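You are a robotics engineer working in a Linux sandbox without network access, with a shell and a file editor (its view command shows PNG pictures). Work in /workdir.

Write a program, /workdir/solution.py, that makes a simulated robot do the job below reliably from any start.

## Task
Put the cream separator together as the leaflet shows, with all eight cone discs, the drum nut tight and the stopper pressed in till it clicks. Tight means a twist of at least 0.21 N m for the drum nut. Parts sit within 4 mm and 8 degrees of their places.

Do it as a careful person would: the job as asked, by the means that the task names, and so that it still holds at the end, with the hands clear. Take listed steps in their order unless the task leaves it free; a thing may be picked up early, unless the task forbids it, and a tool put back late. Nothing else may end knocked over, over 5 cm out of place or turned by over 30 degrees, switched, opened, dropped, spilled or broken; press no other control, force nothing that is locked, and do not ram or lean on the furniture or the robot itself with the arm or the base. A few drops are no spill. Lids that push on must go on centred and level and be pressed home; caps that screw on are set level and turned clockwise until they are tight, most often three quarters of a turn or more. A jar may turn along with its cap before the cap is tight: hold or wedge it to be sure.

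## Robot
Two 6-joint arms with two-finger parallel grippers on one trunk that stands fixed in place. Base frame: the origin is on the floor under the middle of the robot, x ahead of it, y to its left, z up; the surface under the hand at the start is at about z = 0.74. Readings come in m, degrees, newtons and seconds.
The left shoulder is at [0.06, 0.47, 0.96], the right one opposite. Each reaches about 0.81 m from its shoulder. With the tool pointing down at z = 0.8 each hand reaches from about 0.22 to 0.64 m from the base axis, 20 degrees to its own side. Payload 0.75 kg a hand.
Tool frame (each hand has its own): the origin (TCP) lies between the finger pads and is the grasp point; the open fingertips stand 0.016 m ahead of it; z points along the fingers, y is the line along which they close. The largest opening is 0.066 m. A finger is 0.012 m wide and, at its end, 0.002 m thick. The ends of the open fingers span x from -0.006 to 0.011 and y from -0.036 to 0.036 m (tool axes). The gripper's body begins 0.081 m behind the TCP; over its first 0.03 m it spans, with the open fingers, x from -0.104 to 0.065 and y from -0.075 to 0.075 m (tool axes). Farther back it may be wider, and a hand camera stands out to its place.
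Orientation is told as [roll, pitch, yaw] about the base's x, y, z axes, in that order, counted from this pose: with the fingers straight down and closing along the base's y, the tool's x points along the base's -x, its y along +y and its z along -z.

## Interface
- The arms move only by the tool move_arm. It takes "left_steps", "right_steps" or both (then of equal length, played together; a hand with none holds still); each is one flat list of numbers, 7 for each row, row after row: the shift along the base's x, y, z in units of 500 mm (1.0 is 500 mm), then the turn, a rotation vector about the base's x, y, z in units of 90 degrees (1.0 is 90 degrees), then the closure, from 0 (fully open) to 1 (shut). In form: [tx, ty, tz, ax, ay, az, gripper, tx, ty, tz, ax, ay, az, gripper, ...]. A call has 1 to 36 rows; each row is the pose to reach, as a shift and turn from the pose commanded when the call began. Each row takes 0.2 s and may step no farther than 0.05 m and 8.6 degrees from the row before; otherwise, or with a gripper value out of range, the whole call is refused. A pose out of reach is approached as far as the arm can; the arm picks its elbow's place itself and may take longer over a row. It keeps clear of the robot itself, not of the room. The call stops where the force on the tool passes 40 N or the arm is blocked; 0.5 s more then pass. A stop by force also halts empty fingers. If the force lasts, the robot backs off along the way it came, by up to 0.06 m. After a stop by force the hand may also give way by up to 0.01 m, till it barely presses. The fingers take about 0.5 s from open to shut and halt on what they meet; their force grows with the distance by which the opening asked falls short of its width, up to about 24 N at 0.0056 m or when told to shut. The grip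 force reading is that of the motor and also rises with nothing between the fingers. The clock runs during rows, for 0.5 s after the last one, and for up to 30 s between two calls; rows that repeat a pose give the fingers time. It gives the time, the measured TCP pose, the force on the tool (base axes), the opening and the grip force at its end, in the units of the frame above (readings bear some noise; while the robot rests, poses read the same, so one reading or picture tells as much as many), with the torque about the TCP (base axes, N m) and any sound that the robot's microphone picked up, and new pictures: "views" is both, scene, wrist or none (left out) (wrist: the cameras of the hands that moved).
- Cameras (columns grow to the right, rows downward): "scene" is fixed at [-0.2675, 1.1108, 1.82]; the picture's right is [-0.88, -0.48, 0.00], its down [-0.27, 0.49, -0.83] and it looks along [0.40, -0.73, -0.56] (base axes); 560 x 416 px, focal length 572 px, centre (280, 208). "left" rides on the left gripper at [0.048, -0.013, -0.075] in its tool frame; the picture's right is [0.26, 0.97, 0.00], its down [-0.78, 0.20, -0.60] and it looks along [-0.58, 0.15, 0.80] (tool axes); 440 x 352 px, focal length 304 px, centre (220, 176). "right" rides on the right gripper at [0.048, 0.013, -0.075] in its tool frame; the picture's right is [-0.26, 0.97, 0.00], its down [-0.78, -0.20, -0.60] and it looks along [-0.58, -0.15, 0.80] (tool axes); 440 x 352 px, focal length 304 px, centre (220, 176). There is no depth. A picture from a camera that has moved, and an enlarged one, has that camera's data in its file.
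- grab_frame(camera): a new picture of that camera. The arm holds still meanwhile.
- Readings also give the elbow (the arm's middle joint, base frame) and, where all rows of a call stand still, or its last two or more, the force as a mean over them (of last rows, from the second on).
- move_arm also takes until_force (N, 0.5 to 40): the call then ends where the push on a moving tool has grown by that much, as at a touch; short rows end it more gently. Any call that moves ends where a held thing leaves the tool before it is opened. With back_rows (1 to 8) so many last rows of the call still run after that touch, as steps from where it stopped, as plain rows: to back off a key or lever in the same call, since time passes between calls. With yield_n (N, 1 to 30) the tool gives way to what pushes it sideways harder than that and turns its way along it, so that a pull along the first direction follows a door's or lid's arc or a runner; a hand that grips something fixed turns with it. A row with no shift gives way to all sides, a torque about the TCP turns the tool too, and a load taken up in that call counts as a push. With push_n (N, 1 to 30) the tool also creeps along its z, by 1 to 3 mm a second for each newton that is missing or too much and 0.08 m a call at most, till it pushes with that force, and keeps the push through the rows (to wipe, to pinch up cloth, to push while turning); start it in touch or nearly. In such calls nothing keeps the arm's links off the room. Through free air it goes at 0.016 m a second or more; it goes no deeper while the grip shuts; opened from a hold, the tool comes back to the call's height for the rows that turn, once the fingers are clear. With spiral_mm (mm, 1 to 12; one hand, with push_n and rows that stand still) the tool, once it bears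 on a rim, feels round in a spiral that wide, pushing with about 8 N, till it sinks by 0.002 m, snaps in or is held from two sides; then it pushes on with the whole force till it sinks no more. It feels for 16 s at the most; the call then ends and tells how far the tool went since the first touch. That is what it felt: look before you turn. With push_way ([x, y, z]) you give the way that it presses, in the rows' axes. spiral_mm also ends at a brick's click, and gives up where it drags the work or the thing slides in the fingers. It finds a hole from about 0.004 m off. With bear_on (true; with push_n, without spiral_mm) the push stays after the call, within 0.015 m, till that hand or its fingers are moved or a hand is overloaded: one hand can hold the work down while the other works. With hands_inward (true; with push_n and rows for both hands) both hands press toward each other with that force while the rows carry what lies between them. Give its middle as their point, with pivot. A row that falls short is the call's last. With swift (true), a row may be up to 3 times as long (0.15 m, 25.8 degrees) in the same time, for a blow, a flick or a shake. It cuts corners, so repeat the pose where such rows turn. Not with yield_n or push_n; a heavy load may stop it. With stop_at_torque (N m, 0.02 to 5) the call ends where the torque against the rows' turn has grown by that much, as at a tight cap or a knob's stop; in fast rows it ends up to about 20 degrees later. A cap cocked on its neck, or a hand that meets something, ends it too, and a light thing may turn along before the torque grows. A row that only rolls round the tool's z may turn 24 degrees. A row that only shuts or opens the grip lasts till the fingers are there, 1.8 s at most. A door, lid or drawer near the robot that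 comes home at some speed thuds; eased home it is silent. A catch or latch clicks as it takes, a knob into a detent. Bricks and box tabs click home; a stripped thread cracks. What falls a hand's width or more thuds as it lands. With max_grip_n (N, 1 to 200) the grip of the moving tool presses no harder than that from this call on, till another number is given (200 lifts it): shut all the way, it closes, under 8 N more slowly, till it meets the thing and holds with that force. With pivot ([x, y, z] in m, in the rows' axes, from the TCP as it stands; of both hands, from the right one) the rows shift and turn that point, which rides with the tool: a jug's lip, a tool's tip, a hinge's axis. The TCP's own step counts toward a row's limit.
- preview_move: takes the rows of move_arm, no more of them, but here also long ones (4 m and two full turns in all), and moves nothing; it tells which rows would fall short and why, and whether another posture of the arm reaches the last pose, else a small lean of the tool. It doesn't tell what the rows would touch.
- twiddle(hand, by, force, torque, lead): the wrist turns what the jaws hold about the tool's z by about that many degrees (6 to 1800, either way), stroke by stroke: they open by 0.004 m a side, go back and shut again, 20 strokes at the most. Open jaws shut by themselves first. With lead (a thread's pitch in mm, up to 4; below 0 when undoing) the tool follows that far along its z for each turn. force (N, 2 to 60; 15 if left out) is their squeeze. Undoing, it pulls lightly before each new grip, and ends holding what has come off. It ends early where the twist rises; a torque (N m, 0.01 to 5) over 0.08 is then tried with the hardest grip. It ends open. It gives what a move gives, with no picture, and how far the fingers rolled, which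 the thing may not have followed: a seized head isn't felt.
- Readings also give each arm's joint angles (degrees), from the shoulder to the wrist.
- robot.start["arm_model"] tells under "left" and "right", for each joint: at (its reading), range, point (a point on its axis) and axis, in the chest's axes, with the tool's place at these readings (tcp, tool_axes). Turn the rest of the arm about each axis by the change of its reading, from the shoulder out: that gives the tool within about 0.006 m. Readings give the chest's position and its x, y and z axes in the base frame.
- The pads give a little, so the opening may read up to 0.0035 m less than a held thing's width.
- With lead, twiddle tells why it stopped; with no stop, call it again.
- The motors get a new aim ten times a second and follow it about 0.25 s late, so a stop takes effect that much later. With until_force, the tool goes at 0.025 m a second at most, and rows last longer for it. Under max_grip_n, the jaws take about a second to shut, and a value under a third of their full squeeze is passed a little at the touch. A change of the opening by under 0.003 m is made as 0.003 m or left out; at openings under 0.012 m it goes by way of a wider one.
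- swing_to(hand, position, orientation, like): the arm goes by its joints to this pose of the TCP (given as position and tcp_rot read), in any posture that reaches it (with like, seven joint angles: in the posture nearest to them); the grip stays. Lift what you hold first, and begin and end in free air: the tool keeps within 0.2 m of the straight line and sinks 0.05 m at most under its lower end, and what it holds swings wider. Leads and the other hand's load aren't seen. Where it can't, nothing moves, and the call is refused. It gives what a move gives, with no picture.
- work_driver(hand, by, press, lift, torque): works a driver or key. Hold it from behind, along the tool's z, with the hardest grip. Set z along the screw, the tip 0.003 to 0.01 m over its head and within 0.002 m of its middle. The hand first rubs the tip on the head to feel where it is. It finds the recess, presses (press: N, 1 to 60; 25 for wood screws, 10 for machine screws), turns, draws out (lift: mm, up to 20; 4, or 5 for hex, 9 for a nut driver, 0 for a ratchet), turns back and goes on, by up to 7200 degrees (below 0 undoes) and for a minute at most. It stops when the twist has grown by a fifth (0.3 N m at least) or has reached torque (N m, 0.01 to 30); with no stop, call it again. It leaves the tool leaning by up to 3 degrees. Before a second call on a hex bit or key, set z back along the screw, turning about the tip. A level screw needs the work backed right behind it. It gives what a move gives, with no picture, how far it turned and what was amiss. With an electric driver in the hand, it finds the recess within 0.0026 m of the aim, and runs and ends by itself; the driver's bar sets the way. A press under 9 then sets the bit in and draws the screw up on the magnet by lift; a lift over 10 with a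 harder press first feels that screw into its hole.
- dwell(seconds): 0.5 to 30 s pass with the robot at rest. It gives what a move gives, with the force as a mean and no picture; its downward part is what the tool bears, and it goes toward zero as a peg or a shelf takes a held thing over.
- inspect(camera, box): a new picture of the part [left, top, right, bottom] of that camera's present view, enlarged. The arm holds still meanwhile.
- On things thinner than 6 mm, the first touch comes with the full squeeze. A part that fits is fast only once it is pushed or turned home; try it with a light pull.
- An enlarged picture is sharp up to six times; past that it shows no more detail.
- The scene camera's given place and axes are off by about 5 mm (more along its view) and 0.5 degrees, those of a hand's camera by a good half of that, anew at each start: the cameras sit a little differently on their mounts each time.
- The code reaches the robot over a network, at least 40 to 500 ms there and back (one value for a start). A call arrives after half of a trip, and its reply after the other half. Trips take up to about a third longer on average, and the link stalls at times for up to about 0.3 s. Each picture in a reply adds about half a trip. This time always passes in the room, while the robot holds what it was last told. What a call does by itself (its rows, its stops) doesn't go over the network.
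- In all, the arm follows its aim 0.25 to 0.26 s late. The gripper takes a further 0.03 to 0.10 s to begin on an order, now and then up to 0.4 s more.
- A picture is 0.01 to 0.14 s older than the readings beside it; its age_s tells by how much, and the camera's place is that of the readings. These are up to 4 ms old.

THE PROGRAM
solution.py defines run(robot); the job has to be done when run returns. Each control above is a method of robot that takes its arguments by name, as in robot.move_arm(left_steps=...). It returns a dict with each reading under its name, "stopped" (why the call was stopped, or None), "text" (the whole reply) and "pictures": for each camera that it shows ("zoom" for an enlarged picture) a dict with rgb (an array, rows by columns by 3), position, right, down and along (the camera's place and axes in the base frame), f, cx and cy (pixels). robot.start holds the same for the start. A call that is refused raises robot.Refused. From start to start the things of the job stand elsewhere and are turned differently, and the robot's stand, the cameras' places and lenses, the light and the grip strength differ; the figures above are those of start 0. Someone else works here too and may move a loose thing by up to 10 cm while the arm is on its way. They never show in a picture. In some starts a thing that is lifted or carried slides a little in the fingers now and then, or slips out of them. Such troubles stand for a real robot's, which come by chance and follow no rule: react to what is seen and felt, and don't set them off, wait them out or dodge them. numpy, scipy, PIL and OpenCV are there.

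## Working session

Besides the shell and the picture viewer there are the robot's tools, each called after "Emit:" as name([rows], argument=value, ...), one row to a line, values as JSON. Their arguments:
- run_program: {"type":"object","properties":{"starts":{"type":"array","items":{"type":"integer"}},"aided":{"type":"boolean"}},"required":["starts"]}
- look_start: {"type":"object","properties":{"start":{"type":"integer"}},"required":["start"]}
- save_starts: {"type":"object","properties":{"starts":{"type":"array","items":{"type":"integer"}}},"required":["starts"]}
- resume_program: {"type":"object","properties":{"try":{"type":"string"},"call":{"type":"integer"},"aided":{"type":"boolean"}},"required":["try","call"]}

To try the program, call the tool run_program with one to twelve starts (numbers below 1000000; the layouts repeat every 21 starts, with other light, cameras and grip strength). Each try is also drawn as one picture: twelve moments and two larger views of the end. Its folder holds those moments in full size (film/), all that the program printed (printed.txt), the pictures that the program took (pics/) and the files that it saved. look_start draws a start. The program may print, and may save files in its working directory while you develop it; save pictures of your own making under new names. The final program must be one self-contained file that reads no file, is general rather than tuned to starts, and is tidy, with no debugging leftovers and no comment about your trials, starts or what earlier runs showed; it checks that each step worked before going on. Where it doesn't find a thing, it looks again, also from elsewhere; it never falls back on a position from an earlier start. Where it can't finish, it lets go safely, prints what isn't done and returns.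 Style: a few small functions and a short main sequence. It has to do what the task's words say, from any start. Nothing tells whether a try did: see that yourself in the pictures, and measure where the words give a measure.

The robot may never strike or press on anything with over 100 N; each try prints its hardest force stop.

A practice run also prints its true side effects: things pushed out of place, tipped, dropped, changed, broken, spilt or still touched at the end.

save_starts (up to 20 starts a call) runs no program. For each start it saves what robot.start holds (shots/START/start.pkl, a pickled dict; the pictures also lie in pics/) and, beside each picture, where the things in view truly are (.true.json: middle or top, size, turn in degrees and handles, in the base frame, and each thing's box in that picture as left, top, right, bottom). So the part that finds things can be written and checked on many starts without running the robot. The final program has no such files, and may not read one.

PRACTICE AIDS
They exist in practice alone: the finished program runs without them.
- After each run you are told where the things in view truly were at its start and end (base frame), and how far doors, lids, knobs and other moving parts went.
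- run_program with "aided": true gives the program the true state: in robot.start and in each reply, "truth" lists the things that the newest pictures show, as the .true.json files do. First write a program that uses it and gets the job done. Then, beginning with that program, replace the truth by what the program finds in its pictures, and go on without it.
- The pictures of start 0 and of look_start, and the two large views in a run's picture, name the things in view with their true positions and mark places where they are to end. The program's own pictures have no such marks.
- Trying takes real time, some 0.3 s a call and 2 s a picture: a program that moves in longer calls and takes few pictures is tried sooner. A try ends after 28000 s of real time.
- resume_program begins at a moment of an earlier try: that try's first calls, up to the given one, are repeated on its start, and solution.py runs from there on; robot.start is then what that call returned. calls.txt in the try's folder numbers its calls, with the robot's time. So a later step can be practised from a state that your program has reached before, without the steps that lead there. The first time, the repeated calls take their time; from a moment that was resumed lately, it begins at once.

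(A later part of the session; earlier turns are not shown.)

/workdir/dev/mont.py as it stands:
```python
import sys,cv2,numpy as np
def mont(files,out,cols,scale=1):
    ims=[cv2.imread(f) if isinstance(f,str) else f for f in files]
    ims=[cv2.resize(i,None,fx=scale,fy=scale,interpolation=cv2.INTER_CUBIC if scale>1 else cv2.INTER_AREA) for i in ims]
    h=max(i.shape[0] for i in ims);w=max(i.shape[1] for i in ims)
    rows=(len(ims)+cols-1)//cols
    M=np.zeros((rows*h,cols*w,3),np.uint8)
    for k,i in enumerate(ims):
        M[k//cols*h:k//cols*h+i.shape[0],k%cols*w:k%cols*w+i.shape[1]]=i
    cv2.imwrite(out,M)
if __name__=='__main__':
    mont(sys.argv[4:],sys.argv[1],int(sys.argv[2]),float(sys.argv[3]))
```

View /workdir/start0/pics/000_scene.png

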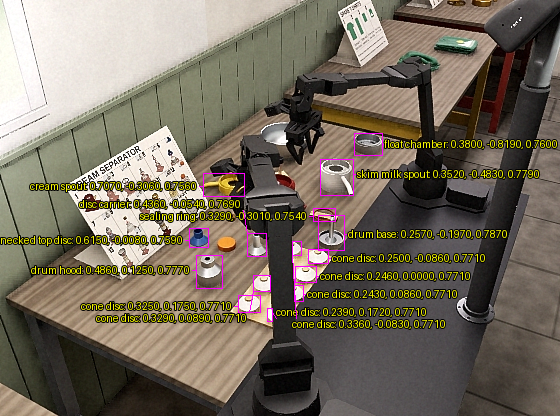

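```bash
cd /workdir; ls pics shots runs/016_start0 | head -80; ls runs/002_start1/pics runs/003_start1/pics | head -60; cut -c1-220 runs/016_start0/log.txt | tail -60
```

```text
pics:

runs/016_start0:
calls.txt
ck_0.pkl
ck_1.pkl
ck_2.pkl
film
film.png
log.txt
look_0050.jpg
look_0053.jpg
look_0058.jpg
look_0060.jpg
look_0072.jpg
look_0080.jpg
look_0091.jpg
look_0094.jpg
look_0101.jpg
look_0105.jpg
look_0108.jpg
look_0131.jpg
look_0134.jpg
look_0142.jpg
look_0145.jpg
look_0147.jpg
look_0187.jpg
look_0195.jpg
look_0203.jpg
look_0211.jpg
look_0219.jpg
look_0232.jpg
look_0240.jpg
look_0248.jpg
look_0256.jpg
look_0264.jpg
look_0272.jpg
pics
printed.txt
solution.py

shots:
0
1
10
11
12
13
14
15
16
17
18
19
2
3
4
5
6
7
8
9
runs/002_start1/pics:
000_left.json
000_left.png
000_right.json
000_right.png
000_scene.json
000_scene.png

runs/003_start1/pics:
000_left.json
000_left.png
000_right.json
000_right.png
000_scene.json
000_scene.png
001_zoom.json
001_zoom.png
002_zoom.json
002_zoom.png
003_zoom.json
003_zoom.png
004_zoom.json
004_zoom.png
005_zoom.json
005_zoom.png
006_zoom.json
006_zoom.png
007_zoom.json
007_zoom.png
008_zoom.json
008_zoom.png
009_zoom.json
009_zoom.png
[178]   settle [-2.38  0.02  0.  ] -> [-0.58 -0.46  1.42] rot [ 0.07 -0.07 -0.11] calls 3 F [-10.3, -5.7, -1.5]
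[179]   straight to z 168.2 err [-1.85 -0.81  6.01] F [4.4, 2.1, 5.7] gap 20.5 foot 126.6
[184]   settle [-1.46 -0.47  0.  ] -> [-1.52 -0.44  2.41] rot [ 0.11 -0.16  0.1 ] calls 5 F [-4.1, -2.2, -0.1]
[185]   straight to z 162.2 err [-0.47 -0.1  10.81] F [4.3, 1.7, 8.8] gap 20.3 foot 125.3
[186]   straight to z 176.9 err [-3.56 -1.53 -1.63] F [-7.6, -4.3, -2.5] gap 20.3 foot 127.7
[187]   look right sup 0.60 size 312 sur 1 ch [ 0.67  0.51  0.92  0.58 -0.92 -0.02] disc carrier rel [ -2.36  -1.36 131.78] lean [-0.64 -0.5 ] | hous:0.75/288/0 base:0.37/375/9 ring:0.46/136/10
[187]      truth [0.47, -0.252, 0.899] [0.869, 0.929] yaw -15.0 tilt 1 est [0.4713, -0.2521, 0.9008]
[192]   settle [-2.74 -1.14  2.47] -> [1.01 0.29 3.05] rot [ 0.86 -1.47 -0.61] calls 5 F [-4.1, -3.1, 2.3]
[193]   straight to z 164.0 err [0.5  0.95 8.52] F [-11.8, -6.2, -0.6] gap 20.3 foot 125.8
[194]   straight to z 176.4 err [0.8  1.42 3.36] F [-12.4, -4.8, -2.3] gap 20.3 foot 133.1
[195]   look right sup 0.65 size 292 sur 0 ch [-0.26 -0.11  0.03 -0.12  0.37  0.01] disc carrier rel [  2.18   1.21 133.94] lean [ 0.2 -0.4] | hous:0.74/272/1 base:0.54/340/9 ring:0.75/112/1
[195]      truth [0.475, -0.249, 0.902] [0.872, 0.931] yaw -15.0 tilt 1 est [0.4761, -0.2495, 0.9029]
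[200]   settle [0.73 1.06 4.18] -> [0.26 0.14 3.71] rot [ 0.1   0.39 -0.37] calls 5 F [-5.9, -1.1, 0.2]
[201]   straight to z 164.4 err [0.19 0.49 7.6 ] F [1.2, -0.1, 3.7] gap 20.3 foot 125.3
[202]   straight to z 176.0 err [ 1.95 -0.3   6.05] F [0.2, -0.9, -6.3] gap 20.3 foot 135.4
[203]   look right sup 0.65 size 304 sur 0 ch [-0.13 -0.11 -0.16 -0.18  0.36  0.02] disc carrier rel [  1.94   1.04 135.73] lean [-0.05 -0.19] | hous:0.80/276/1 base:0.60/356/1 ring:0.81/96/0
[203]      truth [0.475, -0.249, 0.904] [0.874, 0.933] yaw -15.0 tilt 1 est [0.4757, -0.2496, 0.9047]
[208]   settle [ 2.35 -0.02  6.39] -> [2.11 0.29 3.16] rot [ 0.53 -0.77 -0.08] calls 5 F [-1.0, -1.6, 1.1]
[209]   straight to z 164.2 err [ 2.29 -0.12 10.4 ] F [-2.8, -2.1, 5.6] gap 20.2 foot 127.7
[210]   straight to z 178.5 err [2.26 2.44 2.47] F [-9.9, -3.0, -3.0] gap 20.2 foot 134.1
[211]   look right sup 0.53 size 296 sur 1 ch [-0.93 -0.73 -0.26 -0.69  0.3  -0.01] disc carrier rel [  2.72   0.88 134.22] lean [-0.59  0.2 ] | hous:0.78/268/0 base:0.53/328/1 ring:0.87/88/1
[211]      truth [0.476, -0.249, 0.902] [0.873, 0.932] yaw -14.0 tilt 1 est [0.4762, -0.2496, 0.9032]
[216]   settle [2.11 1.93 2.54] -> [ 0.7  -0.05  2.8 ] rot [-0.57  0.01 -0.34] calls 5 F [-10.0, -5.1, -1.8]
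[217]   straight to z 166.8 err [0.89 2.05 6.48] F [1.7, 2.8, 3.1] gap 20.2 foot 126.1
[218]   straight to z 177.2 err [ 0.34 -0.55  2.87] F [-10.7, -5.5, -2.5] gap 20.2 foot 133.0
[219]   look right sup 0.56 size 300 sur 0 ch [-0.07 -0.07  0.03 -0.34  0.63  0.08] disc carrier rel [  2.2    1.29 134.76] lean [0.47 0.29] | hous:0.79/268/0 base:0.54/336/5 ring:0.83/88/0
[219]      truth [0.475, -0.249, 0.903] [0.873, 0.933] yaw -14.0 tilt 1 est [0.4762, -0.2492, 0.9038]
[224]   settle [ 0.75 -0.29  4.66] -> [1.15 0.26 0.05] rot [ 0.11  0.54 -0.05] calls 5 F [1.5, 0.3, 2.6]
[225]   straight to z 165.2 err [1.51 0.03 4.73] F [5.7, 2.1, 5.0] gap 20.2 foot 122.8
[229]   settle [1.83 0.57 0.  ] -> [ 0.64 -0.15  0.23] rot [ 0.12 -0.43 -0.11] calls 4 F [-1.3, -1.3, -0.6]
[230]   straight to z 159.1 err [ 1.13  0.26 10.25] F [-0.3, -1.3, 11.7] gap 20.2 foot 122.2
[231]   straight to z 173.3 err [2.92 1.38 5.86] F [-0.8, -2.6, -6.4] gap 20.2 foot 132.0
[232]   look right sup 0.51 size 308 sur 0 ch [-0.79 -0.39 -0.04 -0.17  0.7  -0.01] disc carrier rel [  2.     1.42 132.3 ] lean [-0.31 -0.39] | hous:0.78/268/0 base:0.59/328/4 ring:0.71/96/1
[232]      truth [0.475, -0.249, 0.901] [0.871, 0.93] yaw -13.0 tilt 1 est [0.4756, -0.2494, 0.9013]
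[237]   settle [3.19 1.36 6.1 ] -> [1.17 0.59 5.34] rot [0.06 0.2  0.21] calls 5 F [-5.9, -4.1, 0.8]
[238]   straight to z 161.4 err [1.95 0.54 8.84] F [2.7, 1.5, 3.7] gap 20.2 foot 123.0
[239]   straight to z 174.2 err [-0.23  1.63  1.87] F [-10.0, -4.0, -3.0] gap 20.2 foot 128.8
[240]   look right sup 0.52 size 304 sur 0 ch [-0.07 -0.06  0.08 -0.18 -0.09  0.02] disc carrier rel [  2.57   1.13 131.  ] lean [-0.43 -0.12] | hous:0.77/260/0 base:0.55/328/1 ring:0.76/96/0
[240]      truth [0.476, -0.249, 0.899] [0.87, 0.929] yaw -13.0 tilt 1 est [0.4761, -0.2495, 0.9]
[245]   settle [0.46 1.77 4.02] -> [0.64 0.72 4.23] rot [-0.1  -0.42 -0.32] calls 5 F [-4.3, 0.0, 0.3]
[246]   straight to z 162.1 err [-0.16  1.43 10.24] F [-0.5, 1.5, 5.3] gap 20.2 foot 125.2
[247]   straight to z 176.3 err [ 1.82 -1.44  1.06] F [-6.9, -3.9, -2.3] gap 20.2 foot 130.2
[248]   look right sup 0.51 size 324 sur 0 ch [-0.18 -0.03 -0.01 -0.13  0.28  0.02] disc carrier rel [  1.66   0.94 130.34] lean [0.13 0.12] | hous:0.74/268/0 base:0.62/332/7 ring:0.80/112/1
[248]      truth [0.475, -0.249, 0.899] [0.869, 0.929] yaw -13.0 tilt 1 est [0.4755, -0.2496, 0.8993]
[253]   settle [ 1.69 -1.48  1.17] -> [ 0.78 -0.25  1.98] rot [-0.03  0.4   0.55] calls 5 F [0.1, -0.8, 2.0]
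[254]   straight to z 164.3 err [ 1.67 -1.32  7.28] F [2.1, -0.5, 3.1] gap 20.2 foot 124.4
[255]   straight to z 175.6 err [-0.8   0.09  2.94] F [6.3, 5.1, -3.7] gap 20.2 foot 131.3
[256]   look right sup 0.52 size 316 sur 0 ch [-0.1  -0.    0.01  0.14  0.14 -0.02] disc carrier rel [ -1.11  -1.29 131.75] lean [-0.   -0.48] | hous:0.77/276/0 base:0.41/379/9 ring:0.62/124/0
[256]      truth [0.472, -0.251, 0.9] [0.87, 0.93] yaw -13.0 tilt 1 est [0.4727, -0.2522, 0.9007]
[261]   settle [-0.56  0.34  3.33] -> [0.71 0.04 3.02] rot [ 0.42 -0.36 -0.32] calls 5 F [-1.6, -0.8, 1.8]
[262]   straight to z 163.6 err [1.17 0.84 8.84] F [1.6, 1.9, 4.0] gap 20.2 foot 125.2
[263]   straight to z 176.3 err [-0.77 -1.45  3.79] F [-11.5, -7.0, -1.4] gap 20.2 foot 133.0
[264]   look right sup 0.52 size 300 sur 0 ch [ 0.01  0.01 -0.11 -0.16  0.01  0.01] disc carrier rel [  2.62   0.54 133.83] lean [-0.42  0.09] | hous:0.73/264/0 base:0.56/328/5 ring:0.77/84/1
[264]      truth [0.476, -0.25, 0.902] [0.872, 0.932] yaw -13.0 tilt 1 est [0.4762, -0.25, 0.9028]
[269]   settle [-0.2  -0.64  4.64] -> [0.53 0.87 4.95] rot [-0.22 -0.59 -0.12] calls 5 F [-10.0, -4.3, 0.6]
[270]   straight to z 164.4 err [-0.09  0.88 10.46] F [-0.2, 0.4, 5.6] gap 20.2 foot 127.6
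[271]   straight to z 178.8 err [2.65 0.27 7.06] F [2.4, 0.6, -5.5] gap 20.2 foot 138.6
[272]   look right sup 0.39 size 316 sur 0 ch [-0.5  -0.23  0.26 -0.22  0.51  0.01] disc carrier rel [  1.52   2.   139.04] lean [-0.67 -0.79] | hous:0.77/276/1 base:0.64/320/3 ring:0.76/72/1
[272]      truth [0.474, -0.248, 0.907] [0.877, 0.937] yaw -13.0 tilt 2 est [0.4749, -0.249, 0.908]
[272] TROUBLE the disc carrier does not sit well in the hand
```

```bash
cd /workdir; ls runs/003_start1/pics/*.png runs/004_start1/pics/*.png | wc -l; python3 dev/mont.py /workdir/dev/m.png 4 0.8 runs/003_start1/pics/00[1-9]_zoom.png runs/003_start1/pics/01[0-2]_zoom.png; python3 -c "
from PIL import Image;print(Image.open('/workdir/dev/m.png').size)"
```

```text
52
(1232, 986)[ WARN:0@0.078] global loadsave.cpp:275 findDecoder imread_('runs/003_start1/pics/01[0-2]_zoom.png'): can't open/read file: check file path/integrity
Traceback (most recent call last):
  File "/workdir/dev/mont.py", line 12, in <module>
    mont(sys.argv[4:],sys.argv[1],int(sys.argv[2]),float(sys.argv[3]))
    ~~~~^^^^^^^^^^^^^^^^^^^^^^^^^^^^^^^^^^^^^^^^^^^^^^^^^^^^^^^^^^^^^^
  File "/workdir/dev/mont.py", line 4, in mont
    ims=[cv2.resize(i,None,fx=scale,fy=scale,interpolation=cv2.INTER_CUBIC if scale>1 else cv2.INTER_AREA) for i in ims]
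         ~~~~~~~~~~^^^^^^^^^^^^^^^^^^^^^^^^^^^^^^^^^^^^^^^^^^^^^^^^^^^^^^^^^^^^^^^^^^^^^^^^^^^^^^^^^^^^^^^
cv2.error: OpenCV(4.12.0) /io/opencv/modules/imgproc/src/resize.cpp:4208: error: (-215:Assertion failed) !ssize.empty() in function 'resize'
```

View /workdir/runs/016_start0/look_0272.jpg

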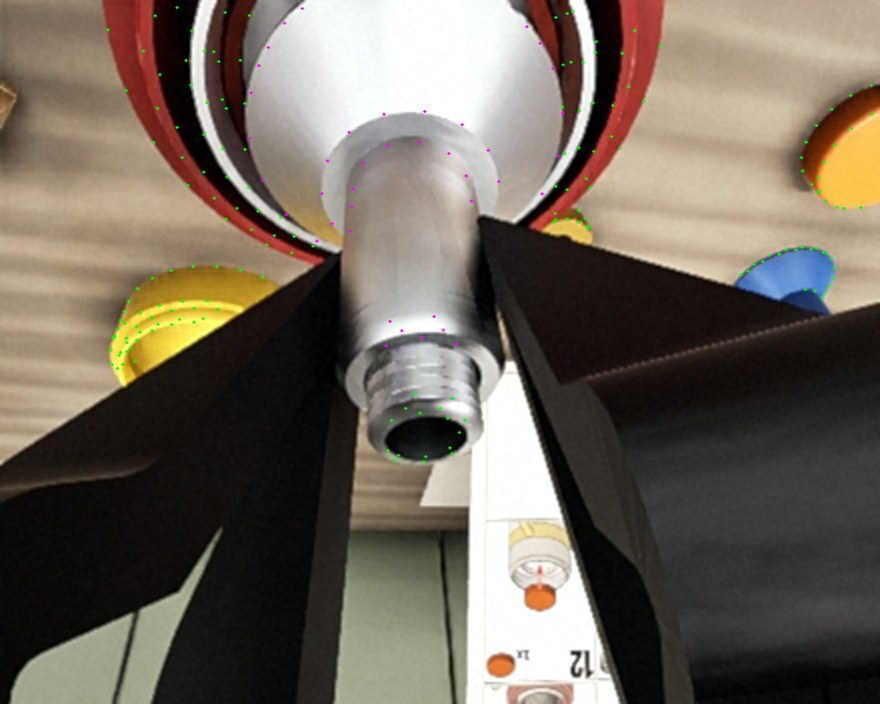

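```bash
cd /workdir; python3 dev/mont.py /workdir/dev/m.png 3 1.0 runs/003_start1/pics/00[1-9]_zoom.png; python3 -c "
from PIL import Image;print(Image.open('/workdir/dev/m.png').size)"; ls runs/004_start1/pics/*.png | tr '\n' ' '
```

```text
(1680, 1248)
runs/004_start1/pics/000_left.png runs/004_start1/pics/000_right.png runs/004_start1/pics/000_scene.png runs/004_start1/pics/002_right.png runs/004_start1/pics/061_right.png runs/004_start1/pics/062_right.png runs/004_start1/pics/063_right.png runs/004_start1/pics/065_right.png runs/004_start1/pics/066_right.png runs/004_start1/pics/067_right.png runs/004_start1/pics/069_right.png runs/004_start1/pics/070_right.png runs/004_start1/pics/071_right.png runs/004_start1/pics/073_right.png runs/004_start1/pics/074_right.png runs/004_start1/pics/076_right.png runs/004_start1/pics/077_right.png runs/004_start1/pics/078_right.png runs/004_start1/pics/080_right.png runs/004_start1/pics/081_right.png runs/004_start1/pics/083_right.png runs/004_start1/pics/084_right.png runs/004_start1/pics/086_right.png runs/004_start1/pics/087_right.png runs/004_start1/pics/089_right.png runs/004_start1/pics/090_right.png runs/004_start1/pics/092_right.png runs/004_start1/pics/093_right.png runs/004_start1/pics/095_right.png runs/004_start1/pics/096_right.png runs/004_start1/pics/097_right.png runs/004_start1/pics/099_right.png runs/004_start1/pics/100_right.png runs/004_start1/pics/101_right.png runs/004_start1/pics/103_right.png runs/004_start1/pics/104_right.png runs/004_start1/pics/106_right.png runs/004_start1/pics/107_right.png runs/004_start1/pics/108_right.png runs/004_start1/pics/110_right.png 
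```

View /workdir/dev/m.png

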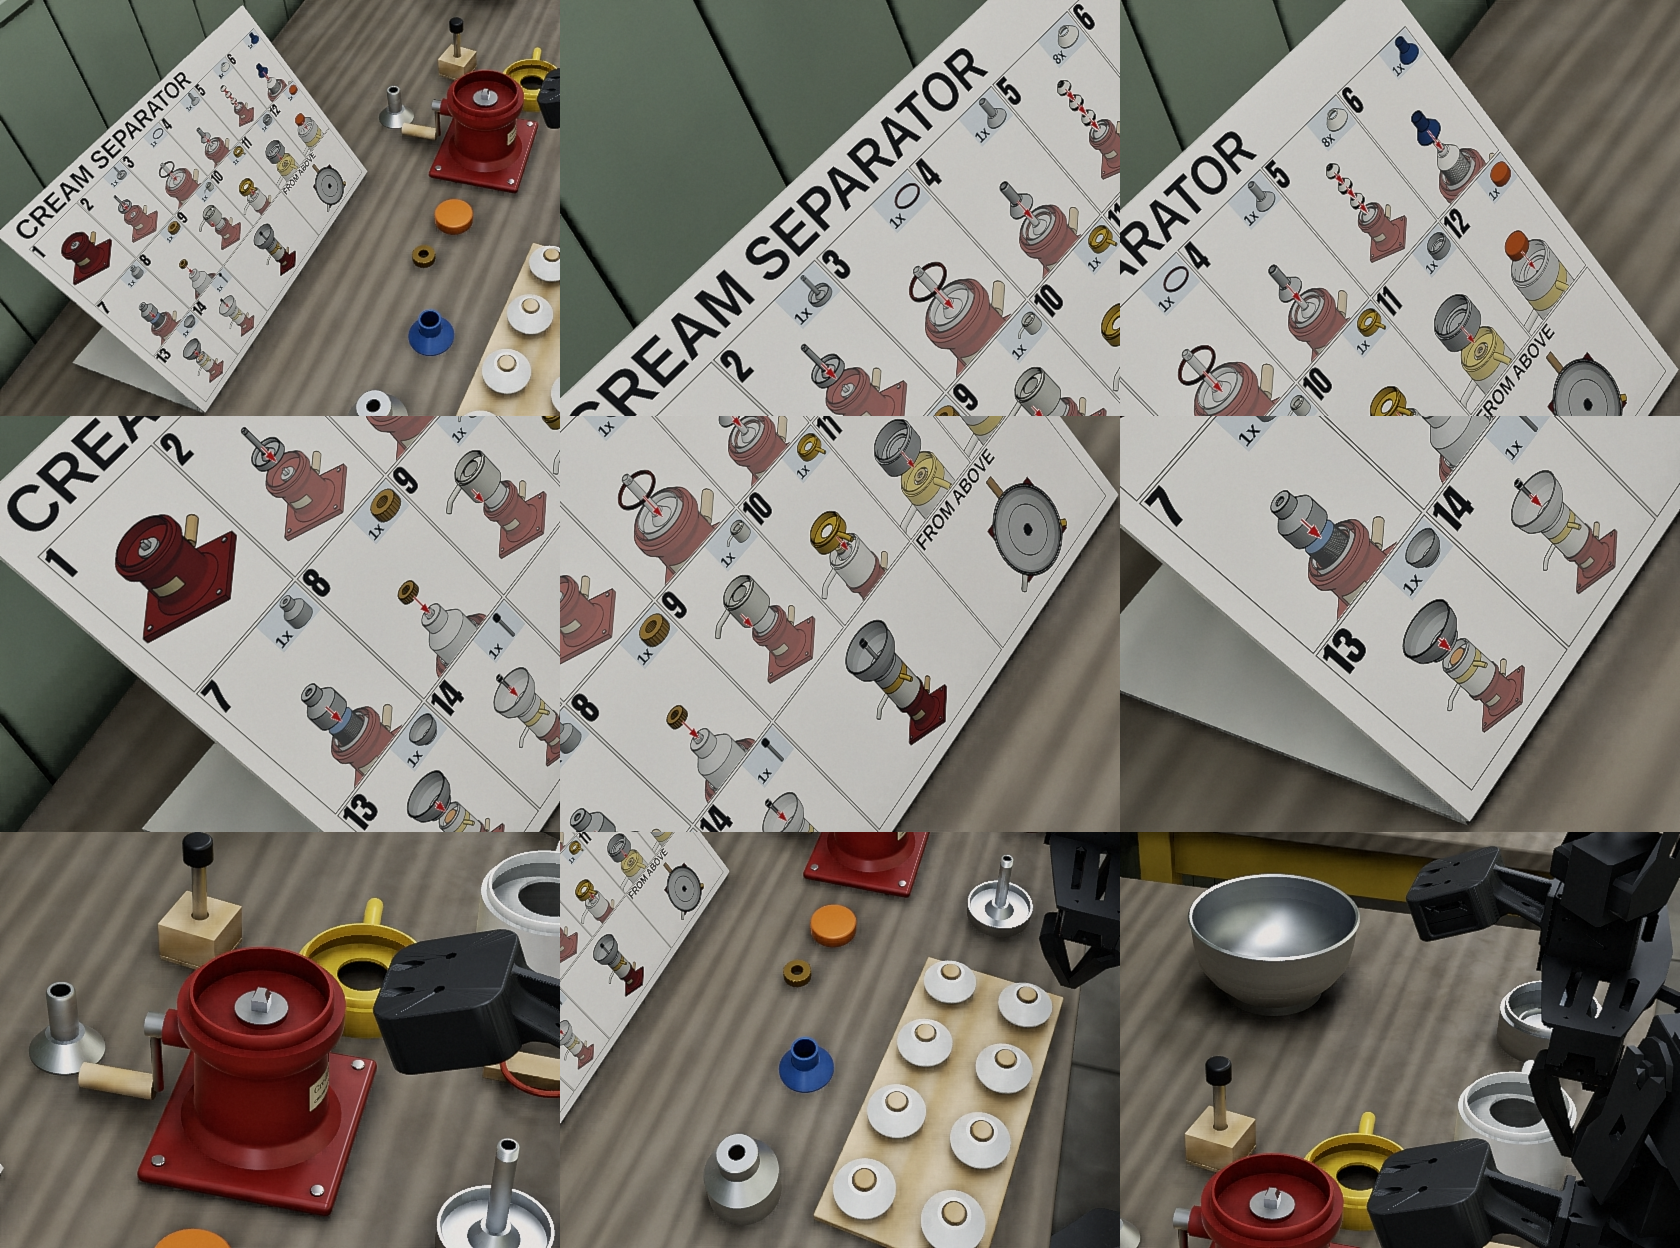

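```bash
cd /workdir; ls runs/016_start0/pics/*.png | tr '\n' ' '; python3 dev/mont.py /workdir/dev/m.png 3 0.62 runs/016_start0/look_0050.jpg runs/016_start0/look_0053.jpg runs/016_start0/look_0091.jpg runs/016_start0/look_0131.jpg runs/016_start0/look_0134.jpg runs/016_start0/look_0147.jpg; sed -n '/STEP 2/,$p' runs/016_start0/log.txt | cut -c1-170 | head -36
```

```text
runs/016_start0/pics/061_left.png runs/016_start0/pics/066_right.png runs/016_start0/pics/070_right.png runs/016_start0/pics/076_right.png runs/016_start0/pics/079_right.png runs/016_start0/pics/093_right.png runs/016_start0/pics/103_right.png runs/016_start0/pics/115_right.png runs/016_start0/pics/119_right.png runs/016_start0/pics/127_right.png runs/016_start0/pics/132_right.png runs/016_start0/pics/136_right.png runs/016_start0/pics/161_right.png runs/016_start0/pics/165_right.png runs/016_start0/pics/173_right.png runs/016_start0/pics/177_right.png runs/016_start0/pics/179_right.png runs/016_start0/pics/222_right.png runs/016_start0/pics/231_right.png runs/016_start0/pics/239_right.png runs/016_start0/pics/248_right.png runs/016_start0/pics/256_right.png runs/016_start0/pics/270_right.png runs/016_start0/pics/279_right.png runs/016_start0/pics/287_right.png runs/016_start0/pics/296_right.png runs/016_start0/pics/304_right.png runs/016_start0/pics/312_right.png [131] STEP 2 disc carrier
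[131]  plan disc carrier [0.438, -0.054, 0.74] right cost 0.9 tilt 10 side 1 az 24 24 to drum base [ 0.47 -0.25  0.85] 0.6s
[132]   grip 66.0 -> 65.9 0.0 moved [0.2 0.2 0.5]
[133]   go right [49. 44. 67. -4. 61. 27.] err [-2.35 -4.1  -3.42] 1.7s
[134]   look right sup 0.44 size 581 sur 3 ch [-0.88 -0.36  0.92 -0.19  0.28 -0.02] disc carrier rel [-36.65 196.13   0.65] lean [ 0.13 -0.04] | 
[134]      truth [0.436, -0.054, 0.769] [0.74, 0.798] yaw -20.0 tilt 0 est [0.4373, -0.0544, 0.7696]
[135]   straight to z 79.7 err [-1.17  1.21 -0.2 ] F [0.5, 1.9, 3.7] gap 35.9 
[139]   settle [-1.19  1.2  -0.2 ] -> [-0.19 -0.09  1.63] rot [-0.34  0.46  0.14] calls 4 F [-9.1, -10.8, 1.3]
[140]   straight to z 48.7 err [ 0.38 -0.77  2.22] F [1.6, 1.7, 3.4] gap 35.9 
[141]   settle [ 0.38 -0.83  2.23] -> [ 0.72 -0.44  0.22] rot [ 0.09 -0.21 -0.01] calls 1 F [1.4, 1.9, 3.9]
[142]   look right sup 0.46 size 600 sur 2 ch [-0.59 -0.17  0.44 -0.16  0.3  -0.06] disc carrier rel [-37.2  196.05   0.91] lean [ 0.17 -0.02] | 
[142]      truth [0.436, -0.054, 0.769] [0.74, 0.798] yaw -20.0 tilt 0 est [0.4368, -0.0544, 0.7699]
[142]   settle [ 0.89 -0.56 -0.45] -> [ 0.89 -0.56 -0.45] rot [ 0.02 -0.11 -0.01] calls 0 F [1.3, 2.0, 3.6]
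[143]   grip 0.0 -> 20.6 23.9 moved [-0.3 -0.2 -0.2]
[145]   look right sup 0.58 size 356 sur 0 ch [ 0.36 -0.86 -0.07  0.06 -0.5  -0.04] disc carrier rel [-37.16 194.61  19.83] lean [-0.18  0.13] | 
[145]      truth [0.436, -0.055, 0.788] [0.759, 0.817] yaw -19.0 tilt 0 est [0.4367, -0.0558, 0.7888]
[146]   go right [28. 15. 79. -0. 76.  4.] err [2.38 5.26 5.14] 3.1s
[147]   look right sup 0.48 size 356 sur 0 ch [ 0.06 -0.   -0.17 -0.03  0.03  0.  ] disc carrier rel [  3.26   6.15 233.21] lean [-0.11 -0.82] | hous:0.56/64/0
[147]      truth [0.476, -0.245, 1.001] [0.972, 1.031] yaw -19.0 tilt 1 est [0.4771, -0.2447, 1.0022]
[148]   straight to z 257.2 err [-0.97  0.72  1.56] F [12.5, 7.4, 1.8] gap 20.6 foot 211.2
[149]   settle [-0.82  1.07  1.55] -> [ 0.26 -0.45  1.54] rot [ 0.14 -0.52 -0.11] calls 1 F [9.6, 5.1, 1.6]
[150]   straight to z 245.2 err [-0.58  0.42  4.14] F [0.9, 1.9, 4.0] gap 20.6 foot 201.8
[151]   settle [-0.37  0.81  0.  ] -> [ 0.23 -0.32 -1.3 ] rot [ 0.19 -0.38  0.02] calls 1 F [3.1, 1.1, 3.1]
[152]   straight to z 237.4 err [-0.59 -0.98  3.91] F [3.0, 1.2, 3.6] gap 20.6 foot 193.6
[152]   settle [-0.13 -0.76  0.  ] -> [-0.13 -0.76  0.  ] rot [ 0.27 -0.56  0.13] calls 0 F [3.0, 1.2, 3.6]
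[153]   straight to z 229.3 err [-0.3  -0.88  4.32] F [-0.2, 0.2, 3.5] gap 20.6 foot 185.9
[153]   settle [ 0.15 -0.64  0.  ] -> [ 0.15 -0.64  0.  ] rot [ 0.27 -0.56 -0.26] calls 0 F [-0.2, 0.2, 3.5]
[154]   straight to z 221.5 err [-0.91 -0.68  5.32] F [1.7, 1.6, 4.9] gap 20.6 foot 179.2
[154]   settle [-0.49 -0.38  0.  ] -> [-0.49 -0.38  0.  ] rot [ 0.36 -0.51 -0.04] calls 0 F [1.7, 1.6, 4.9]
[155]   straight to z 214.8 err [-0.83 -0.48  4.62] F [1.3, 1.2, 3.4] gap 20.6 foot 171.8
[155]   settle [-0.48 -0.23  0.  ] -> [-0.48 -0.23  0.  ] rot [ 0.32 -0.42  0.27] calls 0 F [1.3, 1.2, 3.4]
[156]   straight to z 207.4 err [-1.34 -0.68  5.42] F [1.6, 1.5, 3.8] gap 20.6 foot 165.2
[161]   settle [-0.69 -0.26  0.  ] -> [-0.29 -0.18  2.04] rot [-0.06  0.18  0.45] calls 5 F [-10.9, -4.9, -3.2]
[162]   straight to z 200.8 err [-0.88 -0.2   2.7 ] F [3.3, 2.3, 3.3] gap 20.6 foot 155.8
[162]   settle [-0.49  0.18  0.  ] -> [-0.49  0.18  0.  ] rot [ 0.45 -0.46  0.01] calls 0 F [3.3, 2.3, 3.3]
[163]   straight to z 191.5 err [-1.69 -0.59  3.32] F [-1.7, 0.0, 1.8] gap 20.6 foot 147.1
```

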